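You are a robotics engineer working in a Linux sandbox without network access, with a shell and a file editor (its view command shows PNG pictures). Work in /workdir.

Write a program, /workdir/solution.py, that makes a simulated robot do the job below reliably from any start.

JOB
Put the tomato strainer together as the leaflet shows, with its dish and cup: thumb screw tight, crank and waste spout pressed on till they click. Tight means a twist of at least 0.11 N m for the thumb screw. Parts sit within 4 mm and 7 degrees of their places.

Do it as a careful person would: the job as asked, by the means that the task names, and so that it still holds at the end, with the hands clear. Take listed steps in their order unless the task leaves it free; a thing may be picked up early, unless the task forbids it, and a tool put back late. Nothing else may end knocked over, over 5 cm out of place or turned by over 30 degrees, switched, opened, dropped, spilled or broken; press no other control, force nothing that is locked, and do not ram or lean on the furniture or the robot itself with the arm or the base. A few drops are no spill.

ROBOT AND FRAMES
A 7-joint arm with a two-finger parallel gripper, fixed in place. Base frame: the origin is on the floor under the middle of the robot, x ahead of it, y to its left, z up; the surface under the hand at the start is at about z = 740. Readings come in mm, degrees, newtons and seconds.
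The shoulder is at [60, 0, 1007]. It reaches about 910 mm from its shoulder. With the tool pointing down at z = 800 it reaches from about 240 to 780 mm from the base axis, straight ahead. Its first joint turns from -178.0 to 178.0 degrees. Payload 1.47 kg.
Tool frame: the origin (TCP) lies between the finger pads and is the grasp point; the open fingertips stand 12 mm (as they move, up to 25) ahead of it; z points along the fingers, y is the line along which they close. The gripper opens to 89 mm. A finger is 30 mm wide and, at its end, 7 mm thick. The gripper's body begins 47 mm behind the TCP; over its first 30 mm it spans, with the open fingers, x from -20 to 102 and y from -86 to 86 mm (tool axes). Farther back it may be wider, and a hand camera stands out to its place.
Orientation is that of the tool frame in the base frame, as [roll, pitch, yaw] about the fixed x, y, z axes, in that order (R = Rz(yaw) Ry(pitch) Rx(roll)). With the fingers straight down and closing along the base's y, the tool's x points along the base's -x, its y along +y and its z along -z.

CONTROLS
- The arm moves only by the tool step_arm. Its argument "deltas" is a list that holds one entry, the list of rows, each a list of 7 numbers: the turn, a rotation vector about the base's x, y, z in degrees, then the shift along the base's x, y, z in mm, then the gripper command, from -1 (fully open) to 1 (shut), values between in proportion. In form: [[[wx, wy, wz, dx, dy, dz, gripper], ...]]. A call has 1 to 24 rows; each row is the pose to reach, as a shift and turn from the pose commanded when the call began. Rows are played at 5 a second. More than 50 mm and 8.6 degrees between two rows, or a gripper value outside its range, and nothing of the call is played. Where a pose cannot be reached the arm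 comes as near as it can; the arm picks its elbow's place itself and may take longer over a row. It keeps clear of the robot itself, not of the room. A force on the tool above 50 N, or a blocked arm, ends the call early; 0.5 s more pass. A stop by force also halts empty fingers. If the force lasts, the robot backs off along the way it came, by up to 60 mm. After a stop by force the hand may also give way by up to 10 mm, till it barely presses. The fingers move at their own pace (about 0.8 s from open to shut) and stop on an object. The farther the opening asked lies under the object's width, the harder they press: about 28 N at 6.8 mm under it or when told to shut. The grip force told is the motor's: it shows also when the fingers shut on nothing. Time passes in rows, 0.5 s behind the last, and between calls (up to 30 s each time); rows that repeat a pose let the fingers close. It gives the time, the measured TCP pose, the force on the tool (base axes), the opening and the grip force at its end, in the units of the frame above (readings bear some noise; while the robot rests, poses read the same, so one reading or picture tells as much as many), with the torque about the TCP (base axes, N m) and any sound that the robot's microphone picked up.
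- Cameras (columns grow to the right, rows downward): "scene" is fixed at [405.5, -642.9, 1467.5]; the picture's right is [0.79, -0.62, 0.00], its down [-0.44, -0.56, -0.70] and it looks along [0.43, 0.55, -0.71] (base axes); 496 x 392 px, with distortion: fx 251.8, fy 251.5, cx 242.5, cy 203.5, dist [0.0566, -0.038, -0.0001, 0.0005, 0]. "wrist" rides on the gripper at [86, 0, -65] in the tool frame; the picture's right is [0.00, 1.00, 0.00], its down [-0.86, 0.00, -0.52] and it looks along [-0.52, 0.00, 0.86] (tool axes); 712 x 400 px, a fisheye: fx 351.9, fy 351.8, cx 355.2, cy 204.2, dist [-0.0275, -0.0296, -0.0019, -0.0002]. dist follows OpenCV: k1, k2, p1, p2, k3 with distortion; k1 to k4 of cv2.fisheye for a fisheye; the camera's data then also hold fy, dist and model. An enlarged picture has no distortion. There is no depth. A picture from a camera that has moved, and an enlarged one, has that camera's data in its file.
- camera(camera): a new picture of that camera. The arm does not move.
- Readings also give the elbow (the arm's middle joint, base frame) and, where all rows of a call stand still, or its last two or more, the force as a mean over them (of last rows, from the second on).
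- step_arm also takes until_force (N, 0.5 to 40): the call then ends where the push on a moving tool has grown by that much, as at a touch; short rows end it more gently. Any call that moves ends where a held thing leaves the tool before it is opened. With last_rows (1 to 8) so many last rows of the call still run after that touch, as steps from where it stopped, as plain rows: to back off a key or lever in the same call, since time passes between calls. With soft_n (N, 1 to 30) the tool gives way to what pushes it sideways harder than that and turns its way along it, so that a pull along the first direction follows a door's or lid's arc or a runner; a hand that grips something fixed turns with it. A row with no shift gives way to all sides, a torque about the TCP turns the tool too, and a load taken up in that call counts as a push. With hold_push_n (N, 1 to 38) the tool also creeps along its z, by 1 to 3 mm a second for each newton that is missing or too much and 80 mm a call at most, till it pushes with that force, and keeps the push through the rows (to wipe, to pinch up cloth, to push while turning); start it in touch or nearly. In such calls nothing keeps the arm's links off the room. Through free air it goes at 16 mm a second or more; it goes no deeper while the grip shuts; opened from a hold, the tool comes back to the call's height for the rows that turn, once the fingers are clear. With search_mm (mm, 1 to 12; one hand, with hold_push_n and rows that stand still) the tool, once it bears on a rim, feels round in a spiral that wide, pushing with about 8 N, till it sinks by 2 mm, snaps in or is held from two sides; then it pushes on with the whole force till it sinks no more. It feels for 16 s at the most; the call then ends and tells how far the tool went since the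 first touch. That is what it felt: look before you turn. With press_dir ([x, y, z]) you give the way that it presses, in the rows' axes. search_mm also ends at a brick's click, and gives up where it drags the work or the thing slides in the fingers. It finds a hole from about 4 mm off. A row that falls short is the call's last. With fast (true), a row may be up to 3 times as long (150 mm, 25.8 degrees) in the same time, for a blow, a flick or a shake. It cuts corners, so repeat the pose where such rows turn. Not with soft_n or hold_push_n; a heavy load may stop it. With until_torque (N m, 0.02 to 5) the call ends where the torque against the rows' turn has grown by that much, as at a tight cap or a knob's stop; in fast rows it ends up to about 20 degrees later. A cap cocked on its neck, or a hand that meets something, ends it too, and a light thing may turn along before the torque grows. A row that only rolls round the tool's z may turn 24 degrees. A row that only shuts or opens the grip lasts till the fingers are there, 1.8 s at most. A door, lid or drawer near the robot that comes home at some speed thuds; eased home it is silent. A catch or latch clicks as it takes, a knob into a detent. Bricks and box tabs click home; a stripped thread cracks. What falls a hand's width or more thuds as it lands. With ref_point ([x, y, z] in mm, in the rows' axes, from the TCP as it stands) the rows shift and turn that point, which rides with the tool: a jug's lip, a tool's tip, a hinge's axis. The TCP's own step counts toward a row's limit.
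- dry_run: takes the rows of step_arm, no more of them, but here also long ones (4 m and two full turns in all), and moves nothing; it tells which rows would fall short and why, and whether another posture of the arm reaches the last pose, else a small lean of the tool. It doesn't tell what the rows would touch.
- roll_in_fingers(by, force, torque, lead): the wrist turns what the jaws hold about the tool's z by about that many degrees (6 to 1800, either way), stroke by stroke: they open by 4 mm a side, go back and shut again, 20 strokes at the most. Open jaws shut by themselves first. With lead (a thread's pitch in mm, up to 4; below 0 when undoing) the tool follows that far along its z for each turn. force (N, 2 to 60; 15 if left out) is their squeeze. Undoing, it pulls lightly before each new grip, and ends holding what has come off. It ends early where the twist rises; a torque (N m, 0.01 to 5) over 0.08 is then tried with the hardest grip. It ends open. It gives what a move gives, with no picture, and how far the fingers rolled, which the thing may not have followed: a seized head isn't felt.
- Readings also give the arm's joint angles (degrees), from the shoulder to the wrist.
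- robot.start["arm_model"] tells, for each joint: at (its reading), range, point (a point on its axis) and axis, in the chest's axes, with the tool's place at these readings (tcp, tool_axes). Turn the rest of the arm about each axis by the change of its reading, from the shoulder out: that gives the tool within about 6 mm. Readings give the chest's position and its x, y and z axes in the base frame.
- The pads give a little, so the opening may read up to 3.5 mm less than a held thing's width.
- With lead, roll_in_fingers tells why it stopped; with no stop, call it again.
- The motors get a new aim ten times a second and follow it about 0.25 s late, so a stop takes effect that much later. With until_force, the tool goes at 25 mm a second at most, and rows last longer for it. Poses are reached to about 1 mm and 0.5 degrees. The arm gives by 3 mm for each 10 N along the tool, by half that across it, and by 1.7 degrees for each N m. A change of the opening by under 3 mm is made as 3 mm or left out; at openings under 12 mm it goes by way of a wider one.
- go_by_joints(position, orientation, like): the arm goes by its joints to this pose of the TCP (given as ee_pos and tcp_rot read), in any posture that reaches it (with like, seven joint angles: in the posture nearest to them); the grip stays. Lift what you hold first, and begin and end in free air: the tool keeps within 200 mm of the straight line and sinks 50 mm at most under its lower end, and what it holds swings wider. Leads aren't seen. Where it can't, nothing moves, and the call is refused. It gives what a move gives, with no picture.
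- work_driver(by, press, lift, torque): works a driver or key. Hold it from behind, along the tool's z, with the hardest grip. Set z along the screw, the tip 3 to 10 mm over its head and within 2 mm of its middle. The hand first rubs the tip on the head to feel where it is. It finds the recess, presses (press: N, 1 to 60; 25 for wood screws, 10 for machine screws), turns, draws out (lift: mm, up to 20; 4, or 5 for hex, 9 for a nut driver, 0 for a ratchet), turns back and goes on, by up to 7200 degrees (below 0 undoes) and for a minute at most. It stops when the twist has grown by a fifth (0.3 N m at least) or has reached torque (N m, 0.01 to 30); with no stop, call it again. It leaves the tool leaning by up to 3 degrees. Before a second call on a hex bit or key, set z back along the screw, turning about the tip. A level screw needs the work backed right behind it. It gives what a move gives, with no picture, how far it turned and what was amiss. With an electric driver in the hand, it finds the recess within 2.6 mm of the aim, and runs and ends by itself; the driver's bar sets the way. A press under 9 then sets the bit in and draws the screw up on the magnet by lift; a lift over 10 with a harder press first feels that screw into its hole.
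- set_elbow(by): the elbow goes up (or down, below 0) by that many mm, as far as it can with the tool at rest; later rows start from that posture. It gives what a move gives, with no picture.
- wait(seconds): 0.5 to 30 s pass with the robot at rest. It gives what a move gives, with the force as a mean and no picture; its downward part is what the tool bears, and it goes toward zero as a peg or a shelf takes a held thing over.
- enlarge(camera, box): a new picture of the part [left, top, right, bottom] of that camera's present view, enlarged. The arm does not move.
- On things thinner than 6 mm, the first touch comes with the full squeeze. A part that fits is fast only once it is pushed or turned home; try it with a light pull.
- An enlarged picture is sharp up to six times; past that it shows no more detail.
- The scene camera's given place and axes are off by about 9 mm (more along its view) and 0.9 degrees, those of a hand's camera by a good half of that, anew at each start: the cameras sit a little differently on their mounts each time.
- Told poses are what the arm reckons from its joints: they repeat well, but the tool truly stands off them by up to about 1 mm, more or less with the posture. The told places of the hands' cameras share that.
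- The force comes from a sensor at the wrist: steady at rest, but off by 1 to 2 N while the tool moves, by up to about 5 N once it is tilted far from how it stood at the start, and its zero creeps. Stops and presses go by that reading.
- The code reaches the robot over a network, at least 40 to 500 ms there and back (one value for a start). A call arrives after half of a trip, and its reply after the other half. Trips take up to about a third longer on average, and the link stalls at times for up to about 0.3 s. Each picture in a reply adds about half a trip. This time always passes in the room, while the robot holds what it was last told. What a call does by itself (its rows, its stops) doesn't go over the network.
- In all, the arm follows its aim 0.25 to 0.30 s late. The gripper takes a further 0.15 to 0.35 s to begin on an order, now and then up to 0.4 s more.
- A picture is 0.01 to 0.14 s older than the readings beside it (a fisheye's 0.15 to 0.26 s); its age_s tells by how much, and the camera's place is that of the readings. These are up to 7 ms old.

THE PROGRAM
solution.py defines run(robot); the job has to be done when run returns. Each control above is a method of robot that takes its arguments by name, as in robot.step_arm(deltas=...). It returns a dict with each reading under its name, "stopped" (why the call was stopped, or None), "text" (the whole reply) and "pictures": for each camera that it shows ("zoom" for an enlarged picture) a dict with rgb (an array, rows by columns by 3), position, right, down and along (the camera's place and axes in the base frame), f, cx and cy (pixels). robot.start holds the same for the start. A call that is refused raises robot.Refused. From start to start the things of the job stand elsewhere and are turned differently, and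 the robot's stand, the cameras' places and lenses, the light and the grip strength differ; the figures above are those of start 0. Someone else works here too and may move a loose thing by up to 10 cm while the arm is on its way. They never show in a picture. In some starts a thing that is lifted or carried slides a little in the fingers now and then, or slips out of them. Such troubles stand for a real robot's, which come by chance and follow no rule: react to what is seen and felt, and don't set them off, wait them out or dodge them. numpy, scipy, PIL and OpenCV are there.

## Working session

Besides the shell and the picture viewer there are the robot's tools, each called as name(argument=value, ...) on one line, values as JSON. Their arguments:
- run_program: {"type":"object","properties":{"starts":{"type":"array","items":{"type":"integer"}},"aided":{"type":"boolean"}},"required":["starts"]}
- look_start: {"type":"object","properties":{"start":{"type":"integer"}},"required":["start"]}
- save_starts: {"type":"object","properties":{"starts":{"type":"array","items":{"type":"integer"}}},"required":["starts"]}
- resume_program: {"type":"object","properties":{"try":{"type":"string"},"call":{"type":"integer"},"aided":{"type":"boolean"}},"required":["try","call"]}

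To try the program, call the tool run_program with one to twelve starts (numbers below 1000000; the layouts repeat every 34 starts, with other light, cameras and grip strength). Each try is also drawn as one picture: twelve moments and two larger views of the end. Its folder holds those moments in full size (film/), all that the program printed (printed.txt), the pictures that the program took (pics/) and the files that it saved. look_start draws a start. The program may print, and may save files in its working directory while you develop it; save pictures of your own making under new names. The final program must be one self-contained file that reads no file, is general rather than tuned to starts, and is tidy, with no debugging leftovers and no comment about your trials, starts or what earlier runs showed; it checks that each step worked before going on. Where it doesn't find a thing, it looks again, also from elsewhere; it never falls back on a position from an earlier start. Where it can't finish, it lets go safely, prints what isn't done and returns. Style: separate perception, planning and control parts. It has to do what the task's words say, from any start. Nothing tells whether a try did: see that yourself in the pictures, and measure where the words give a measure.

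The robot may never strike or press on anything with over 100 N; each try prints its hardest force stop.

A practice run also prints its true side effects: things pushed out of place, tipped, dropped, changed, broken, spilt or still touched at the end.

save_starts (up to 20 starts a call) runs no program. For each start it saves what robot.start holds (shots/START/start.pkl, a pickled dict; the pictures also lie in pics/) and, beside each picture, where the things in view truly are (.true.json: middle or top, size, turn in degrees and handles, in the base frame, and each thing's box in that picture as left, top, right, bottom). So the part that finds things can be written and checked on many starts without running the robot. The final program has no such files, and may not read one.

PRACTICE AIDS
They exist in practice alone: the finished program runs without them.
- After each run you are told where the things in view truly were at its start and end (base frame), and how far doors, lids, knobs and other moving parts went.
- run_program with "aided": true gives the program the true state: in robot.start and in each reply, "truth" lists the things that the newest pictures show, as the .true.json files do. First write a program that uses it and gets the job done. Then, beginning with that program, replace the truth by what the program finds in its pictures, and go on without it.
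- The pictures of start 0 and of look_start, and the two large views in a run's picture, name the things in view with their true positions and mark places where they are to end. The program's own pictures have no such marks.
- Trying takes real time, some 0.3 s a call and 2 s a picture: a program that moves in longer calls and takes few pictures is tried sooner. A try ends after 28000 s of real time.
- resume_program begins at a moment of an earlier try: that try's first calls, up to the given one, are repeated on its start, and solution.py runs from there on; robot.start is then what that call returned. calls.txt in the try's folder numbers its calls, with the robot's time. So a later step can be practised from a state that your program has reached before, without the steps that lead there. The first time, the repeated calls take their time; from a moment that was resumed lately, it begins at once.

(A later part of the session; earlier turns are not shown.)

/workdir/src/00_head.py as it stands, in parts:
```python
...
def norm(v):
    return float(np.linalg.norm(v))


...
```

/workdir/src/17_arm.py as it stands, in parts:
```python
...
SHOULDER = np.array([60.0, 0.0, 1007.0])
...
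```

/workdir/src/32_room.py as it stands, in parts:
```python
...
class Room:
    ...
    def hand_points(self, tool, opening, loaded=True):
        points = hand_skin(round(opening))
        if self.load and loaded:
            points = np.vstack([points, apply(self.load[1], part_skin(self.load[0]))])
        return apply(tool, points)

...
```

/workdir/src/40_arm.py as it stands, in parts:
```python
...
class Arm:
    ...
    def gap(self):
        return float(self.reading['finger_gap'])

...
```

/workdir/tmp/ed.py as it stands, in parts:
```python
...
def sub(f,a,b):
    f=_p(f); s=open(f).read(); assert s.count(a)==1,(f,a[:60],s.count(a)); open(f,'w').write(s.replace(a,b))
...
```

```bash
cd /workdir; cat src/60_job.py
```

```text
# =============================================================================
# Control: handling the parts
# =============================================================================

class Fitter:
    """Takes parts up and fits them."""
    # Sideways shifts (mm) for the tries at a seat.
    NUDGES = ((0, 0), (0, 0), (1.3, 0), (-1.3, 0), (0, 1.3), (0, -1.3))

    def __init__(self, robot):
        self.arm, self.room = Arm(robot), Room()
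        self.scout = Scout(self.arm, self.room)
        self.planner = self.scout.planner
        self.grip = None
        self.clicked = set()

    def home(self, name, stand=None):
        """Where a part belongs.  The spout follows the screen, which hangs a little in the barrel."""
        places = self.room.places
        home = places['stand'] @ SEATS[name].home
        if name == 'spout':
            home = places['screen'] @ pose(Z * apply(inverse(places['screen']), home[:3, 3])[2])
        return home if stand is None else stand @ inverse(places['stand']) @ home

    def way_out(self, name):
        return self.room.places['stand'][:3, :3] @ SEATS[name].out

    def offsets(self, name, T):
        """How far a pose stands out of the part's seat, how far to its side, and its tilt from it."""
        home, out = self.home(name), self.way_out(name)
        shift = apply(T, SEATS[name].borne) - apply(home, SEATS[name].borne)
        tilt = angle_between(T[:3, 2], home[:3, 2])
        if name == 'dish':
            tilt = max(tilt, min(angle_between(T[:3, 0], side * home[:3, 0]) for side in (1, -1)))
        return shift @ out, norm(shift - (shift @ out) * out), tilt

    def is_on_its_way(self, name, T):
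        """Whether a part at T is in its seat's mouth, so that it can only move along the way in."""
        out, aside, tilt = self.offsets(name, T)
        return abs(SEATS[name].out[2]) < 0.5 and out < SEATS[name].lead - 8 and aside < 8 and tilt < 12

    def find(self, name, last):
        """Looks for a lost part.  One that was last on its way in may have stayed there, or gone home."""
        out, aside, _ = self.offsets(name, last)
        self.scout.search(name, last, [last, self.home(name)] if aside < 15 and out < SEATS[name].lead + 5 else [])

    def unhindered(self, name, point, plan):
        """What plan finds for the work on a part at that point; None only if no loose part is to blame.

        The hopper only stands in the throat, so it may be lifted off again to get at the plunger.
        """
        found, places = plan(), self.room.places
        if found is None:
            loose = [other for other in SEATS if other in places and other != name
                     and (not self.is_home(other) or (name, other) == ('plunger', 'hopper'))]
            other = self.planner.hindrance(plan, point, loose)
            if other:
                raise Hemmed(other, point)
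        return found

    def plan_grasp(self, name, near):
        """A grip and its tool pose.  Only where nothing else helps may the hand graze what is round it."""
        place, home = self.room.places[name], self.home(name)
        plan = (self.unhindered(name, self.room.centre(name), lambda: self.planner.grasp(name, place, home, near)[1])
                or self.planner.grasp(name, place, home, near, least=-1.5)[1])
        if plan is None:
            raise Missing(f'there is no way to grip the {name}', place)
        return plan

    def choose_grasp(self, name):
        """Looks at a part closely till the grasp planned for it stays the same."""
        self.planner.seat_costs.clear()
        tool = None
        for _ in range(4):
            previous = tool
            grip, tool = self.plan_grasp(name, previous)
            if previous is not None and is_near(tool, previous, 20, 20):
                break
            self.arm.opening = grip.opening
            self.planner.failed_grasps.append(tool)  # it stays on that list if the look fails
            self.scout.inspect_from(grip.drawn_back(tool, HOVER), name)
            self.planner.failed_grasps.pop()
        return grip, tool

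    def take(self, name):
        """Grips a part, and lifts it unless it is in its seat's mouth."""
        arm, room = self.arm, self.room
        grip, tool = self.choose_grasp(name)
        arm.opening, close = grip.opening, grip.drawn_back(tool, 8)
        if not is_near(arm.tool, grip.drawn_back(tool, HOVER), 42, 22):
            self.scout.go(grip.drawn_back(tool, HOVER))
        arm.settle(grip.drawn_back(tool, HOVER - 15))
        arm.follow(path_through([arm.tool, close], 5) + path_through([close, tool], 2), until_force=4)
        if is_near(arm.tool, tool, 3.5, 5):
            arm.grip(grip.squeeze)
        too_wide = 2.5 if room.is_over('rest', room.centre(name), 5) else 6  # the rest's horns are wider than the parts
        if not arm.is_holding or not -6 < arm.gap - grip.width < too_wide:
            arm.grip(grip.opening)
            arm.move(grip.drawn_back(arm.tool, HOVER), stride=20)
            self.planner.failed_grasps.append(tool)
            raise Missing(f'the fingers missed the {name}', room.places[name])
        place = room.places.pop(name)
        room.load = name, shifted(inverse(arm.tool) @ place, -Y * (inverse(arm.tool) @ tool)[1, 3])
        self.grip = grip
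        if not self.is_on_its_way(name, place):
            self.clicked.discard(name)
            arm.move(grip.drawn_back(arm.tool, 30 if arm.tool[2, 3] < CRADLE or name not in CRADLED else 45), stride=12)

    def let_go(self):
        """Opens the fingers and takes them away upwards."""
        name, held = self.room.load
        self.room.places[name], self.room.load = self.arm.tool @ held, None
        self.arm.grip(self.grip.release)
        self.arm.shift(Z * HOVER, stride=15)

    def lay_aside(self):
        """Puts the held part on the table, so that it can be gripped in a better way."""
        name, held = self.room.load
        tool = self.planner.laying(name, held, self.arm.tool[:3, 3], self.home(name), self.grip.opening)
        self.scout.go(None if tool is None else shifted(tool, Z * 40))
        self.arm.move(shifted(tool, Z * 12), stride=4, until_force=3)
        self.arm.move(shifted(tool, -Z * 6), stride=1.2, until_force=2.5)
        self.scout.check_load()
        self.let_go()
        self.room.places[name] = on_table(name, self.room.places[name])

    def seating(self, name, stand=None, near=None):
        return self.planner.seating(name, self.room.load[1], self.home(name, stand), self.grip.release, near,
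                                    least=0.3, bend=34)[1]

    def insert(self, name):
        """Brings the held part to its seat and pushes it home.  Returns whether it got there."""
        arm, scout, seat, out = self.arm, self.scout, SEATS[name], self.way_out(name)
        quality = scout.inspect_load()
        if self.is_on_its_way(name, arm.tool @ self.room.load[1]):
            if self.push_on(name):
                return True
            self.back_out(name)
            arm.shift(above(out))
        tool = self.seating(name)
        if tool is None or not quality or self.grip.makeshift or (name == 'plunger' and not self.is_home('hopper')):
            return False
        scout.go(shifted(tool, out * seat.lead + above(out)))
        stand = scout.stand_from_here(apply(self.home(name), seat.borne))
        across_way = axes_from(out, stand[:3, 1])[:, :2]
        for nudge in self.NUDGES:
            for _ in range(3):
                tool = self.seating(name, stand, near=tool)
                if tool is not None:
                    arm.settle(shifted(tool, out * seat.lead))
                    held = self.room.load[1]
                    quality = scout.inspect_load()
                if tool is None or not quality:
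                    arm.shift(above(out))
                    return False
                if is_near(held, self.room.load[1], 3, 3):
                    break
            tool = shifted(tool @ held @ inverse(self.room.load[1]), across_way @ nudge)
            if self.push_home(name, tool, seat.lead):
                return True
            met_nothing = (arm.tool - tool)[:3, 3] @ out < 1
            self.back_out(name)
            if met_nothing:
                break
        arm.shift(above(out))
        return False

    def back_out(self, name):
        """Draws the held part out of its seat's mouth.  After a firm push, that takes more than one move."""
        for _ in range(4):
            self.scout.check_load()
            left = SEATS[name].lead - self.offsets(name, self.arm.tool @ self.room.load[1])[0]
            if left > 1.5:
                self.arm.shift(self.way_out(name) * left, stride=5, until_force=20)

    def push_on(self, name, turn=0.0):
        """Pushes a held part that is on its way in home from where it is, turned about that way."""
        tool = self.seating(name, near=self.arm.tool)
        if tool is None or turn_between(tool, self.arm.tool) > 20:
            return False
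        lead = max(self.offsets(name, self.arm.tool @ self.room.load[1])[0], 2)
        return self.push_home(name, turned(tool, self.way_out(name) * turn, self.home(name)[:3, 3]), lead)

    def push_home(self, name, tool, lead):
        """Goes the last lead mm to the tool pose, gently.  Returns whether the part is home, with its click."""
        arm, seat, out = self.arm, SEATS[name], self.way_out(name)
        rows = path_through([arm.tool, shifted(tool, out * lead)], 2, 2)
        for end, stride in seat.legs[1:]:
            if end < lead:
                rows += path_through([rows[-1], shifted(tool, out * end)], stride)
        self.push(name, rows, until_force=seat.push)
        if (arm.tool - tool)[:3, 3] @ out > (6 if seat.snaps else 2.2):
            return False
        for _ in range(4):
            if self.lacks_click(name) and arm.force @ out < 22:
                self.push(name, path_through([arm.tool, shifted(arm.tool, -out * 3)], 1), until_force=12)
        return not self.lacks_click(name)

    def push(self, name, rows, until_force):
        """Moves the held part, and listens for its click."""
        self.arm.heard = ''
        self.arm.follow(rows, until_force=until_force)
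        if self.arm.heard_click:
            self.clicked.add(name)
        self.scout.check_load()

    def lacks_click(self, name):
        return SEATS[name].snaps and name not in self.clicked

    def is_home(self, name):
        """Whether a part is in its seat.  One that has clicked on hangs from what it sits on, and may sag."""
        if name not in self.room.places:
            return False
        out, aside, tilt = self.offsets(name, self.room.places[name])
        if name in ('dish', 'cup') and out > 1 and tilt > 2.2:
            return False  # it stands on one of the ribs round its place
        return np.hypot(max(out, 0) if name == 'screw' else out, aside) < (6 if SEATS[name].snaps else 3) and tilt < 6

    def look_at_seat(self, name, lean):
        """A picture of a part at the stand, taken from the robot's side."""
        distance = 150 + 1.3 * SHAPES[name].radius
        self.scout.face(self.room.centre(name), distance, heading(self.room.places['stand'][:3, 1]), lean)
        return self.scout.picture_of(name)

    def measure(self, name, views):
        """Notes the place of a part at the stand."""
        quality, T = sight_seated(name, self.room.places[name], views)
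        if quality > Scout.AGREED:
            self.room.places[name] = T
        return quality > Scout.AGREED

    def is_seated(self, name):
        """Looks at a part from here, if in doubt also from other sides, and tells whether it is in its seat."""
        views = [self.scout.picture_of(name)] if self.scout.sees(name) else []
        seen = False
        for lean in (65, 20, None):
            seen = bool(views) and self.measure(name, views)
            if seen and self.is_home(name):
                return True
            if lean:
                views.append(self.look_at_seat(name, lean))
        if not seen:
            raise Missing(f'the {name} has not stayed in its place', self.room.places[name])
        return False

    def droop(self):
        return self.offsets('screen', self.room.places['screen'])[2]

    def measure_screen(self):
        self.measure('screen', [self.look_at_seat('screen', lean) for lean in (75, 20)])

    def set_screen(self, name):
        """Puts the screen in, and turns it till it hardly droops: only then does the thumb screw meet its groove."""
        if not self.place(name):
            return False
        if self.droop() > SCREEN_DROOP - 0.1:
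            self.measure_screen()
        came_loose = self.is_home('screw')
        for turns in range(5):
            if self.droop() < SCREEN_DROOP and (turns or not came_loose):
                break
            self.take(name)
            self.scout.inspect_load()
            self.push_on(name, SCREEN_TURN)
            self.let_go()
            self.measure_screen()
        return self.is_home(name)

    def tighten_screw(self, name):
        """Screws in the thumb screw that stands in its boss.  Returns whether it is tight."""
        if not self.place(name):
            return False
        arm, scout, home = self.arm, self.scout, self.home('screw')
        start = self.room.places['screw'][2, 3]
        tool = pose((*home[:2, 3], start + 27 + fingertip(24.5)), tool_axes(heading(home[:3, 3])))
        arm.opening = 40
        scout.go(shifted(tool, Z * 40))
        tool = shifted(tool, (self.home('screw', scout.stand_from_here(home[:3, 3])) - home)[:3, 3] * (1, 1, 0))
        arm.settle(shifted(tool, Z * 25))
        arm.move(tool, stride=3, until_force=4)
        stopped = 'the fingers do not get round it'
        if is_near(arm.tool, tool, 3, 3):
            for degrees in (1440, 1080, 720):
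                stopped = arm.roll(degrees, SCREW_TWIST, SCREW_PITCH)
                if stopped:
                    break
        arm.grip(40)
        arm.shift(Z * HOVER)
        self.room.places['screw'] = shifted(home, -Z * SCREW_TRAVEL)
        if not self.measure('screw', [self.look_at_seat('screw', lean) for lean in (75, 40)]):
            raise Missing('the thumb screw is not in its boss', home)
        return 'twist' in (stopped or '') and self.offsets('screw', self.room.places['screw'])[0] < 1.7 - SCREW_TRAVEL

    def hang_crank(self, name):
        """Sets the crank hanging straight down, by closing the fingers loosely round its handle."""
        arm, home = self.arm, self.home(name)
        if angle_between(self.room.places[name][:3, 0], home[:3, 0]) < 3.5:
            return True
        tool = self.unhindered(name, self.room.centre(name), lambda: self.planner.straightening(home))
        if tool is not None:
            arm.opening = 60
            self.scout.go(shifted(tool, Z * 90))
            arm.move(tool, stride=5, until_force=4)
            if is_near(arm.tool, tool, 4, 4):
                arm.grip(24)
                arm.grip(50)
            arm.shift(Z * 90)
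        self.measure(name, [self.look_at_seat(name, 40)])
        return angle_between(self.room.places[name][:3, 0], home[:3, 0]) < 6

    def press_crank(self):
        arm, out, hub = self.arm, self.way_out('crank'), apply(self.home('crank'), Z * 25)
        tool = self.unhindered('crank', hub, lambda: self.planner.pressing(hub, out))
        arm.opening = 0
        self.scout.go(None if tool is None else shifted(tool, Z * HOVER))
        arm.move(tool, stride=6, until_force=4)
        if is_near(arm.tool, tool, 4, 4):
            arm.shift(-out * 27, stride=1, until_force=4)
            arm.move(tool, stride=4)
        arm.shift(Z * HOVER)

    def turn_spout(self):
        """Turns the spout a little, and the screen with it."""
        self.take('spout')
        self.arm.move(turned(self.arm.tool, self.way_out('spout') * SCREEN_TURN, self.home('spout')[:3, 3]),
                      stride=0.7, until_force=12)
        self.let_go()

    def level_spout(self, name):
        """The screen droops again when the spout is pressed on.  A light push on the crank's hub raises both.

        They stay up if the screen catches on the thumb screw, which depends on how it is turned.
        """
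        level = apply(self.room.places['stand'] @ SEATS[name].home, SHAPES[name].centre)
        for turns in range(5):
            if turns:
                self.turn_spout()
            self.press_crank()
            self.measure(name, [self.look_at_seat(name, lean) for lean in (75, 20)])
            if norm(self.room.centre(name) - level) < SPOUT_SAG + 0.2 * turns:
                return True
        return False

    def place(self, name):
        """Gets a part into its seat from wherever it is.  Returns whether it is there."""
        if not self.room.load:
            if self.is_home(name) and not self.lacks_click(name):
                return True
            if name == 'spout':
                self.measure_screen()
            home = self.home(name)
            self.unhindered(name, home[:3, 3], lambda: self.planner.seating_grip(name, home))
            self.take(name)
        if not self.insert(name):
            self.lay_aside()
            return False
        self.let_go()
        if name == 'crank':
            self.arm.rest(10)
            self.room.places[name] = pose(self.room.places[name][:3, 3], self.home(name)[:3, :3])
        return self.is_seated(name)

    def fit(self, name):
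        return {'screen': self.set_screen, 'screw': self.tighten_screw}.get(name, self.place)(name)

    def keep(self, name):
        """Sees to it that a part which was in its seat still is."""
        is_there = (not self.room.load and self.is_home(name) and self.is_seated(name)) or self.fit(name)
        return is_there and (name != 'crank' or self.hang_crank(name))

    def clear_away(self, name):
        """Moves a part out of the way of the work.  Returns whether it is."""
        if not self.room.load:
            self.take(name)
        self.scout.inspect_load()
        self.lay_aside()
        self.scout.inspect(name)
        return not self.room.is_in_the_way(name)


# =============================================================================
# The job
# =============================================================================

class Job:
    # What has to be in its place for a part to go on.
    BEARERS = {'bushing': ('screen',), 'crank': ('screen', 'bushing'), 'spout': ('screen',), 'plunger': ('hopper',)}

    def __init__(self, robot):
        self.fitter = Fitter(robot)
        self.arm, self.room, self.scout = self.fitter.arm, self.fitter.room, self.fitter.scout
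        self.done = []
        self.has_slipped = False

    def persist(self, action, name, tries=8):
        """Does something with a part, trying again after mishaps.  Returns whether it is done."""
        fitter, last, vain_searches = self.fitter, self.room.places['stand'], 0
        for _ in range(tries):
            try:
                if name not in self.room.places and not self.room.load:
                    fitter.find(name, last)
                if action(name):
                    return True
                if action == fitter.fit:
                    self.look_again_at(self.BEARERS.get(name, ()))
            except (Mishap, self.arm.robot.Refused) as mishap:
                print(f'Trouble with the {name}: {mishap}.')
                self.has_slipped |= isinstance(mishap, Slipped)
                vain_searches += isinstance(mishap, Lost)
                if isinstance(mishap, Missing):
                    self.room.places.pop(name, None)
                    last = mishap.last
                if isinstance(mishap, Hemmed) and action != fitter.clear_away:
                    fitter.planner.kept_free.append(mishap.point)
                    self.persist(fitter.clear_away, mishap.other)
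            if vain_searches > 1 or (self.room.load and self.room.load[0] != name):
                break
        return False

    def look_again_at(self, names):
        for name in names:
            if name in self.done and not self.room.load and not self.persist(self.fitter.keep, name):
                self.done.remove(name)

    def work(self):
        """Goes through the leaflet's steps, till one fails that the next depend on."""
        fitter = self.fitter
        finishing = {'crank': fitter.hang_crank, 'spout': fitter.level_spout}
        self.scout.survey()
        for name in SEATS:
            for other in ('plunger', 'hopper') if name in ('bushing', 'crank') else ():
                if self.room.is_in_the_way(other) and not self.room.load:
                    self.persist(fitter.clear_away, other)
            if self.room.load or not self.persist(fitter.fit, name):
                self.look_again_at(self.BEARERS.get(name, ()))
                return
            if name not in finishing or self.persist(finishing[name], name, tries=4):
                self.done.append(name)
                print(f'The {name} is in its place.')
            shaken = ('dish', 'cup', 'crank') if self.has_slipped else ('crank',) if name == 'spout' else ()
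            self.has_slipped = False
            self.look_again_at(other for other in shaken if other != name)

    def empty_hand(self):
        if self.room.load:
            self.fitter.lay_aside()

    def withdraw(self):
        """Takes the hand clear; what it still holds is first set down right under it."""
        if self.room.load:
            self.arm.shift(-Z * (self.arm.tool[2, 3] - TABLE), stride=4, until_force=3)
            self.fitter.let_go()
        self.arm.opening = FULL_OPENING
        self.scout.overlook((480, 0), 420)


def run(robot):
    job = Job(robot)
    for part in (job.work, job.empty_hand, job.withdraw):
        try:
            part()
        except Exception as error:  # whatever has gone wrong, the hand is still to be emptied and taken clear
            print(f'Stopped: {error}.')
    left = [name for name in SEATS if name not in job.done]
    print('Not done: ' + ', '.join(left) + '.' if left else 'The strainer is put together.')
```

```bash
cd /workdir; cat src/00_head.py src/17_arm.py src/40_arm.py src/30_paths.py
```

```text
"""Puts the tomato strainer together as its leaflet shows.

Order of work: dish, cup, auger, screen, thumb screw, bushing, crank, spout,
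hopper, plunger.  Lengths are in mm, angles in degrees, poses are 4x4 matrices
in the robot's base frame.

Parts of this file: geometry, models, perception, planning, control, the job.
"""
from collections import Counter
from contextlib import contextmanager, suppress
from functools import lru_cache
from itertools import product
from operator import itemgetter

import cv2
import numpy as np
from scipy.ndimage import gaussian_filter1d
from scipy.sparse.csgraph import dijkstra
from scipy.spatial.transform import Rotation


# =============================================================================
# Geometry
# =============================================================================

X, Y, Z = np.eye(3)


def unit(v):
    v = np.asarray(v, float)
    return v / np.maximum(np.linalg.norm(v, axis=-1, keepdims=True), 1e-12)


def norm(v):
    return float(np.linalg.norm(v))


def rot(vector):
    """Rotation matrix of a rotation vector in degrees."""
    return Rotation.from_rotvec(np.array(vector, float), degrees=True).as_matrix()


def rotvec(matrix):
    return Rotation.from_matrix(matrix).as_rotvec(degrees=True)


def roll_pitch_yaw(matrix):
    yaw = heading(matrix[:, 0])
    pitch = float(np.degrees(np.arctan2(-matrix[2, 0], np.hypot(*matrix[:2, 0]))))
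    return [heading((rot(Y * -pitch) @ rot(Z * -yaw) @ matrix)[1:, 1]), pitch, yaw]


def pose(position=(0, 0, 0), axes=None):
    T = np.eye(4)
    T[:3, 3] = position
    if axes is not None:
        T[:3, :3] = axes
    return T


def inverse(T):
    return pose(-T[:3, :3].T @ T[:3, 3], T[:3, :3].T)


def apply(T, points):
    return np.asarray(points, float) @ T[:3, :3].T + T[:3, 3]


def shifted(T, shift):
    return pose(T[:3, 3] + shift, T[:3, :3])


def turned(T, vector, about):
    """T turned by a rotation vector about the given point."""
    R = rot(vector)
    return pose(np.asarray(about) - R @ about, R) @ T


def axes_from(z, x):
    """Axes with the given z, and with x as near as can be to the given one."""
    z = unit(z)
    y = unit(np.cross(z, x))
    return np.column_stack([np.cross(y, z), y, z])


def bearing(degrees):
    """Level unit vector with that heading."""
    return rot(Z * degrees)[:, 0]


def heading(v):
    return float(np.degrees(np.arctan2(v[1], v[0])))


def angle_between(a, b):
    return float(np.degrees(np.arccos(np.clip(unit(a) @ unit(b), -1, 1))))


def shortest_turn(a, b):
    """Rotation vector that takes direction a to direction b."""
    return unit(np.cross(a, b)) * angle_between(a, b)


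def turn_between(A, B):
    """The angle between two poses' axes."""
    return float(np.degrees(np.arccos(np.clip((np.trace(A[:3, :3].T @ B[:3, :3]) - 1) / 2, -1, 1))))


def is_near(A, B, distance, angle):
    return norm((A - B)[:3, 3]) <= distance and turn_between(A, B) <= angle


def wrapped(degrees):
    return (degrees + 180) % 360 - 180


# =============================================================================
# Models: the arm and its hand
# =============================================================================

SHOULDER = np.array([60.0, 0.0, 1007.0])
UPPER_ARM = np.array([52.5, 0.0, 293.0])
FOREARM = np.array([-77.5, 0.0, 342.5])
WRIST_TO_TCP = np.array([-76.0, 0.0, 247.0])
JOINT_RANGE = np.array([[-175, 175], [-116, 118], [-175, 175], [-3, 181], [-175, 175], [-95, 178], [-175, 175]])
FULL_OPENING = 88.8
EYE = np.array([86.0, 0.0, -65.0])  # roughly where the camera is in the tool frame


def about(axis, radians):
    """A stack of rotations about one axis."""
    return Rotation.from_rotvec(np.multiply.outer(np.atleast_1d(radians), axis)).as_matrix()


def elbow_and_wrist(joints):
    q = np.radians(np.atleast_2d(joints)).T
    upper = about(Z, q[0]) @ about(Y, q[1]) @ about(Z, q[2])
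    elbow = SHOULDER + upper @ UPPER_ARM
    return elbow, elbow + upper @ about(Y, q[3]) @ FOREARM


def arm_chain(joints):
    """The tool's pose, and each joint's axis with a point on it."""
    T, axes, points = pose(SHOULDER), [], []
    links = (0 * Z, 0 * Z, UPPER_ARM, FOREARM, 0 * Z, WRIST_TO_TCP, 0 * Z)
    for axis, angle, link in zip((Z, Y, Z, Y, Z, Y, Z), joints, links):
        axes.append(T[:3, :3] @ axis)
        points.append(T[:3, 3])
        T = T @ pose(axes=rot(axis * angle)) @ pose(link)
    return T * (-1, -1, 1, 1), np.array(axes), np.array(points)


def tool_pose(joints):
    return arm_chain(joints)[0]


def followed(joints, tool):
    """The joint angles with which the arm goes on from those to a near tool pose; None where it can't."""
    for _ in range(8):
        T, axes, points = arm_chain(joints)
        if is_near(T, tool, 1, 0.7):
            return joints
        J = np.hstack([np.radians(np.cross(axes, T[:3, 3] - points)), 3 * axes]).T
        error = np.r_[(tool - T)[:3, 3], 3 * rotvec(tool[:3, :3] @ T[:3, :3].T)]
        joints = np.clip(joints + J.T @ np.linalg.solve(J @ J.T + 0.02 * np.eye(6), error), *JOINT_RANGE.T)
    return None


def postures(tool, margin=4.0):
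    """All joint angles that reach a tool pose, one for each step of the last joint."""
    q7 = np.radians(np.arange(-172.0, 173.0, 4.0))
    hand = tool[:3, :3] @ about(Z, -q7 - np.pi)
    span = tool[:3, 3] - hand @ WRIST_TO_TCP - SHOULDER
    a, b = norm(UPPER_ARM), norm(FOREARM)
    cosine = ((span ** 2).sum(1) - a * a - b * b) / (2 * a * b)
    q4 = np.arccos(np.clip(cosine, -1, 1)) + np.arctan2(*UPPER_ARM[::2]) - np.arctan2(*FOREARM[::2])
    in_forearm = about(Y, -q4) @ UPPER_ARM + FOREARM
    in_hand = np.einsum('nji,nj->ni', hand, span)
    ratio = in_forearm[:, 2] / np.hypot(in_hand[:, 0], in_hand[:, 2])
    solvable = (np.abs(cosine) < 0.985) & (np.abs(ratio) < 1)
    found = []
    for side in (1, -1):
        q6 = side * np.arccos(np.clip(ratio, -1, 1)) - np.arctan2(in_hand[:, 0], in_hand[:, 2])
        between = np.einsum('nij,nj->ni', about(Y, q6), in_hand)
        q5 = np.arctan2(in_forearm[:, 1], in_forearm[:, 0]) - np.arctan2(between[:, 1], between[:, 0])
        upper = hand @ about(Y, -q6) @ about(Z, -q5) @ about(Y, -q4)
        for lean in (1, -1):
            q1 = np.arctan2(lean * upper[:, 1, 2], lean * upper[:, 0, 2])
            q2 = lean * np.arccos(np.clip(upper[:, 2, 2], -1, 1))
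            q3 = np.arctan2(lean * upper[:, 2, 1], -lean * upper[:, 2, 0])
            found.append(np.column_stack([q1, q2, q3, q4, q5, q6, q7])[solvable])
    q = np.degrees(np.vstack(found))
    q[:, [0, 2, 4]] = wrapped(q[:, [0, 2, 4]])
    q[:, 5] = wrapped(q[:, 5] - 40) + 40
    return q[np.all((q > JOINT_RANGE[:, 0] + margin) & (q < JOINT_RANGE[:, 1] - margin), axis=1)]


def awkwardness(joints):
    """Small for a posture with the elbow up, the wrist bent but not flipped, and the joints away from their ends."""
    joints = np.atleast_2d(joints)
    elbow, wrist = elbow_and_wrist(joints)
    side = unit(np.cross(Z, wrist - SHOULDER))
    up = unit(np.cross(wrist - SHOULDER, side))
    swivel = np.degrees(np.arctan2(((elbow - SHOULDER) * side).sum(1), ((elbow - SHOULDER) * up).sum(1)))
    room = np.minimum(joints - JOINT_RANGE[:, 0], JOINT_RANGE[:, 1] - joints)
    return (np.abs(swivel) + np.maximum(25 - room, 0).sum(1) + np.maximum(60 - joints[:, 3], 0)
            + 0.3 * np.abs(joints[:, 2]) + 0.15 * np.abs(joints[:, 4]) + 0.5 * np.maximum(25 - np.abs(joints[:, 5]), 0))


def is_cramped(joints):
    """Whether a joint is near the end of its range."""
    margin = np.array([15, 15, 15, 28, 20, 40, 15])
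    return bool(np.any((joints < JOINT_RANGE[:, 0] + margin) | (joints > JOINT_RANGE[:, 1] - margin)))


def best_posture(tool):
    """The handiest joint angles for a tool pose, or None where it is out of reach."""
    found = postures(tool)
    if len(found) == 0:
        return None
    cost = awkwardness(found)
    return found[cost.argmin()] if cost.min() < 90 else None


def fingertip(opening):
    """How far the fingertips stand ahead of the TCP."""
    return float(np.sqrt(53.0 ** 2 - (opening / 2 - 10.5) ** 2)) - 28.5


def hand_shape(opening):
    tip, gap = fingertip(opening), opening / 2
    solids = [Block('pale', (-27, -54, -80), (27, 54, -47), corner=15)]
    for side in (pose(), pose(axes=rot(Z * 180))):
        solids += [Block('black', (-15.6, gap - 0.2, tip - 41), (15.6, gap + 6.3, tip), side),
                   Block('black', (-8, gap + 6, tip - 41), (8, gap + 13, tip - 9), side),
                   Block('black', (-14, gap, tip - 56), (14, gap + 20, tip - 38), side),
                   Block('black', (-14, gap, tip - 62), (14, gap + 32, tip - 51), side),
                   Block('black', (-13, gap, tip - 90), (13, 54 + 0.72 * gap, tip - 59), side)]
    return Shape(*solids)


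BACK_OF_HAND = Shape(Block('pale', (-38, -54, -165), (38, 54, -80), corner=25),
                     Block('pale', (-58, -15, -125), (-35, 15, -82)),
                     Block('black', (36, -12, -135), (100, 12, -95)),
                     Block('black', (75, -20, -106), (116, 20, -62)),
                     rod('pale', (45, -290), (45, -165))).skin(16)


@lru_cache(None)
def hand_skin(opening):
    hand = hand_shape(opening)
    return np.vstack([hand.points, hand.skin(8), BACK_OF_HAND])


def tool_axes(facing, lean=0.0, towards=None):
    """Fingers down with the camera's side facing that heading, then swung up towards a heading."""
    towards = facing if towards is None else towards
    return rot(bearing(towards - 90) * lean) @ axes_from(-Z, bearing(facing))


# =============================================================================
# Control: the arm
# =============================================================================

class Arm:
    """Moves the tool, and keeps the newest readings and what has been heard."""
    ROWS = 24

    def __init__(self, robot):
        self.robot, self.reading = robot, robot.start
        self.opening = FULL_OPENING
        self.heard = ''

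    def note(self, reply):
        self.reading = reply
        self.heard += ' '.join(line for line in reply['text'].splitlines() if 'heard' in line)
        if 'left the tool' in (reply['stopped'] or ''):
            self.rest()  # till the empty fingers have closed
        return reply['stopped']

    @property
    def tool(self):
        axes = Rotation.from_euler('xyz', self.reading['tcp_rot'], degrees=True).as_matrix()
        return pose(self.reading['ee_pos'], axes)

    @property
    def joints(self):
        return np.array(self.reading['joint angles'], float)

    @property
    def gap(self):
        return float(self.reading['finger_gap'])

    @property
    def force(self):
        return np.array(self.reading['ft_force'], float)

    @property
    def is_holding(self):
        return self.gap > 1.2 and self.reading['finger_force'] > 1.2

    @property
    def heard_click(self):
        return 'snap' in self.heard or 'click' in self.heard

    def rest(self, seconds=0.5):
        self.note(self.robot.wait(seconds=seconds))

    def follow(self, poses, **options):
        """Goes through the poses, five a second.  Returns why it stopped early, or None."""
        command = float(np.clip(1 - 2 * self.opening / FULL_OPENING, -1, 1))
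        before = self.force
        for first in range(0, len(poses), self.ROWS):
            if norm(self.force - before) > options.get('until_force', np.inf):
                return 'the push has grown'
            start = self.tool
            rows = [[*rotvec(T[:3, :3] @ start[:3, :3].T), *(T[:3, 3] - start[:3, 3]), command]
                    for T in poses[first:first + self.ROWS]]
            stopped = self.note(self.robot.step_arm(deltas=[np.round(rows, 4).tolist()], **options))
            if stopped:
                return stopped
        return None

    def move(self, *targets, stride=30.0, **options):
        return self.follow(path_through([self.tool, *targets], stride), **options)

    def shift(self, shift, stride=20.0, **options):
        return self.move(shifted(self.tool, shift), stride=stride, **options)

    def settle(self, *targets):
        """Goes to a near pose as exactly as the arm can, and comes to rest."""
        return self.follow(path_through([self.tool, *targets], 15) + [targets[-1]] * 2)

    def swing(self, target, joints):
        return self.note(self.robot.go_by_joints(position=target[:3, 3].tolist(),
                                                 orientation=roll_pitch_yaw(target[:3, :3]), like=joints.tolist()))

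    def grip(self, opening):
        self.opening = opening
        if self.follow([self.tool] * 3):
            self.follow([self.tool] * 3)

    def roll(self, degrees, torque, pitch):
        """Screws in what lies between the fingers.  Returns why it stopped, or None; it ends open."""
        stopped = self.note(self.robot.roll_in_fingers(by=degrees, force=15, torque=torque, lead=pitch))
        self.opening = max(self.gap, 36)
        return stopped


# =============================================================================
# Planning: paths
# =============================================================================

def lean_and_facing(T):
    """A tool pose's swing away from straight down, and its facing, counted so that the last joint can follow."""
    lean = shortest_turn(-Z, T[:3, 2])
    outward = heading(T[:3, 3] - WRIST_TO_TCP[2] * T[:3, 2] - SHOULDER)
    return lean, outward + wrapped(heading(rot(-lean) @ T[:3, 0]) - outward)


AS_LENGTH = np.array([1, 1, 1, 4, 4, 4])


def coordinates(T):
    """A tool pose's position, lean and facing."""
    lean, facing = lean_and_facing(T)
    return np.r_[T[:3, 3], lean[:2], facing]


def path_through(poses, stride, turn=7.5):
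    """Poses along straight lines through the given ones, at most a stride and a turn apart."""
    path = []
    for a, b in zip(poses, poses[1:]):
        (lean_a, facing_a), (lean_b, facing_b) = lean_and_facing(a), lean_and_facing(b)
        if abs(wrapped(facing_b - facing_a)) < 20:
            facing_b = facing_a + wrapped(facing_b - facing_a)
        sweep = np.hypot(norm(lean_b - lean_a), facing_b - facing_a) * 1.1
        count = int(max(norm(b[:3, 3] - a[:3, 3]) / stride, sweep / turn)) + 1
        for t in np.arange(1, count + 1) / count:
            path.append(pose(a[:3, 3] + t * (b[:3, 3] - a[:3, 3]),
                             rot(lean_a + t * (lean_b - lean_a)) @ tool_axes(facing_a + t * (facing_b - facing_a))))
    return path


def evenly(start, end):
    """Joint angles from the one set to the other, in steps that move the tool little."""
    return np.linspace(start, end, int(np.abs((end - start) * (3, 3, 2, 2, 1, 1, 0.7)).max() / 7) + 3)


def breaks_in(points):
    """Where to cut a bent way, so that no piece strays far from a straight line or sags under its ends."""
    aside = np.linalg.norm(points[:, None] - np.linspace(points[0], points[-1], 20), axis=2).min(1).max()
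    if aside < 120 and points[:, 2].min() > points[[0, -1], 2].min() - 25:
        return [len(points) - 1]
    half = len(points) // 2
    return breaks_in(points[:half + 1]) + [half + i for i in breaks_in(points[half:])]


def coarse_first(steps):
    return steps[4::8] + steps[::8] + steps[2::4] + steps[1::2]


def cheapest_chain(costs):
    """The stations from the first to the second by the cheapest links; empty if they aren't linked."""
    before, chain = dijkstra(costs, indices=0, return_predecessors=True)[1], [1]
    while chain[0] > 0:
        chain.insert(0, int(before[chain[0]]))
    return tuple(chain) if chain[0] == 0 else ()
```

```bash
cd /workdir/tmp; cat ed.py; cat > e63.py <<'EOF'
from ed import sub
sub('32_room' if False else '32_room', '''        return min(self.gap(self.hand_points(tool, opening, loaded), ignore), forearm - self.FOREARM_RADIUS)
''', '''        hand = self.gap(self.hand_points(tool, opening, loaded), ignore)
        return min(hand, forearm - self.FOREARM_RADIUS, norm(wrist - SHOULDER) - self.BODY_RADIUS)
''')
sub('32_room', '''    FAR, MARGIN, FOREARM_RADIUS = 40.0, 25.0, 65.0
''', '''    FAR, MARGIN, FOREARM_RADIUS, BODY_RADIUS = 40.0, 25.0, 65.0, 165.0
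''')
EOF
python3 e63.py; grep -n "class Router" ../src/*.py; cat sim.py | head -80
```

```text
def _p(f): return '/workdir/'+('src/' if f[0].isdigit() else '')+f+('' if '.' in f else '.py')
def sub(f,a,b):
    f=_p(f); s=open(f).read(); assert s.count(a)==1,(f,a[:60],s.count(a)); open(f,'w').write(s.replace(a,b))
def between(f,a,b,new):
    f=_p(f); s=open(f).read(); i=s.index(a); j=s.index(b,i+1) if b else len(s); open(f,'w').write(s[:i]+new+s[j:])
../src/33_route.py:1:class Router:
# kinematic dry run of the whole job: python3 sim.py mode seeds...   (mode: plain | moved | dropped)
from dev import *
import builtins
MOUNT0=pose((86.3,0,-64.6),axes_from((-.5166,0,.8562),Y))
START=pickle.load(open('/workdir/shots/0/start.pkl','rb'))
def layouts():
    L={}
    for f in sorted(f for f in glob.glob('/workdir/runs/*/d*_survey.pkl') if f[14:17]>='022')[::-1]:
        s=int(f.split('_start')[1].split('/')[0])%34; c=f'/workdir/tmp/lay2_{s}.pkl'
        if not os.path.exists(c):
            vs,P,_=pickle.load(open(f,'rb')); st=sorted(glob.glob(os.path.dirname(f)+'/s*_dish.state'))
            if not st: continue
            d=pickle.load(open(st[0],'rb')); pickle.dump((d['places'],d['table']),open(c,'wb'))
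        L[s]=pickle.load(open(c,'rb'))
    return L
class FakeRobot:
    start=START
    class Refused(Exception): pass
def desc(T):
    l,f=lean_and_facing(T); return f'{T[:3,3].round()} lean {norm(l):.0f}>{heading(T[:3,2]):.0f} face {f:.0f}'
class SimArm(Arm):
    def __init__(s,robot):
        s.robot=robot; s.opening=FULL_OPENING; s.heard=''; s.q=np.array(START['joint angles'],float); s.T=tool_pose(s.q); s.g=FULL_OPENING; s.width=None; s.notes=[]; s.lines=0
    tool=property(lambda s:s.T); joints=property(lambda s:s.q); gap=property(lambda s:s.g); force=property(lambda s:np.zeros(3))
    is_holding=property(lambda s:s.g>s.opening+1)
    def rest(s,seconds=0): pass
    def follow(s,poses,**o):
        for T in poses:
            q=followed(s.q,T)
            if q is None: s.notes.append('unreachable '+desc(T)); return 'unreachable'
            s.T,s.q=T,q
        s.g=max(s.opening,s.width or 0)
    def swing(s,T,q): s.T,s.q=T,q
    def roll(s,*a): return 'twist'
import dev; dev.Arm=SimArm
WAY=Router.way
def patch(job,log):
    f,sc,room,arm=job.fitter,job.scout,job.room,job.arm
    sc.inspect=lambda n:None; sc.inspect_load=lambda enough=0:0.9; sc.stand_from_here=lambda near:room.places['stand']
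    sc.picture_of=lambda *a:None; sc.eyes.wide=lambda:None; sc.eyes.mount=MOUNT0
    def measure(n,v):
        if n=='crank':
            room.places[n]=f.home(n)@pose(axes=rot(Z*4))
        return True
    f.measure=measure
    seen=f.is_seated
    def is_seated(n):
        for lean in (65,20): measure(n,f.look_at_seat(n,lean))
        return f.is_home(n)
    f.is_seated=is_seated
    def push(n,tool,lead): f.clicked.add(n); return not arm.move(tool)
    f.push_home=push; f.droop=lambda:2.0
    i0=sc.inspect_from
    def insp(tool,n):
        h=room.hidden_share(n,tool); i0(tool,n)
        if h>0.3: log.append(f'hidden {n} {h:.2f} -> {room.hidden_share(n,arm.tool):.2f}')
    sc.inspect_from=insp
    la=f.lay_aside
    def lay(): log.append(f'lay {room.load[0]}'); la()
    f.lay_aside=lay
    g0=f.planner.grasp
    def grasp(n,place,home,near=None,regrip=True,**k):
        r=g0(n,place,home,near,regrip,**k)
        if k: log.append(f'tight {n} {r[1] is not None}')
        if regrip and r[1]: arm.width=r[1][0].width; job.last=r
        return r
    f.planner.grasp=grasp
    lg=f.let_go
    def let_go():
        n=room.load[0]; lg(); arm.width=None; low=apply(room.places[n],SHAPES[n].points)[:,2].min()
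        if low<TABLE: room.places[n]=shifted(room.places[n],Z*(TABLE-low))
    f.let_go=let_go
    def search(n,last,likely): raise SystemExit(f'LOST {n}')
    sc.search=search
    job.stats={}
    def way(s,manner,strain):
        t=time.time(); r=WAY(s,manner,strain); start,goal=s.stations[:2]; job.rt+=time.time()-t
        if r is None:
            job.stats['no'+manner.__name__]=job.stats.get('no'+manner.__name__,0)+1
            if strain==np.inf:
```

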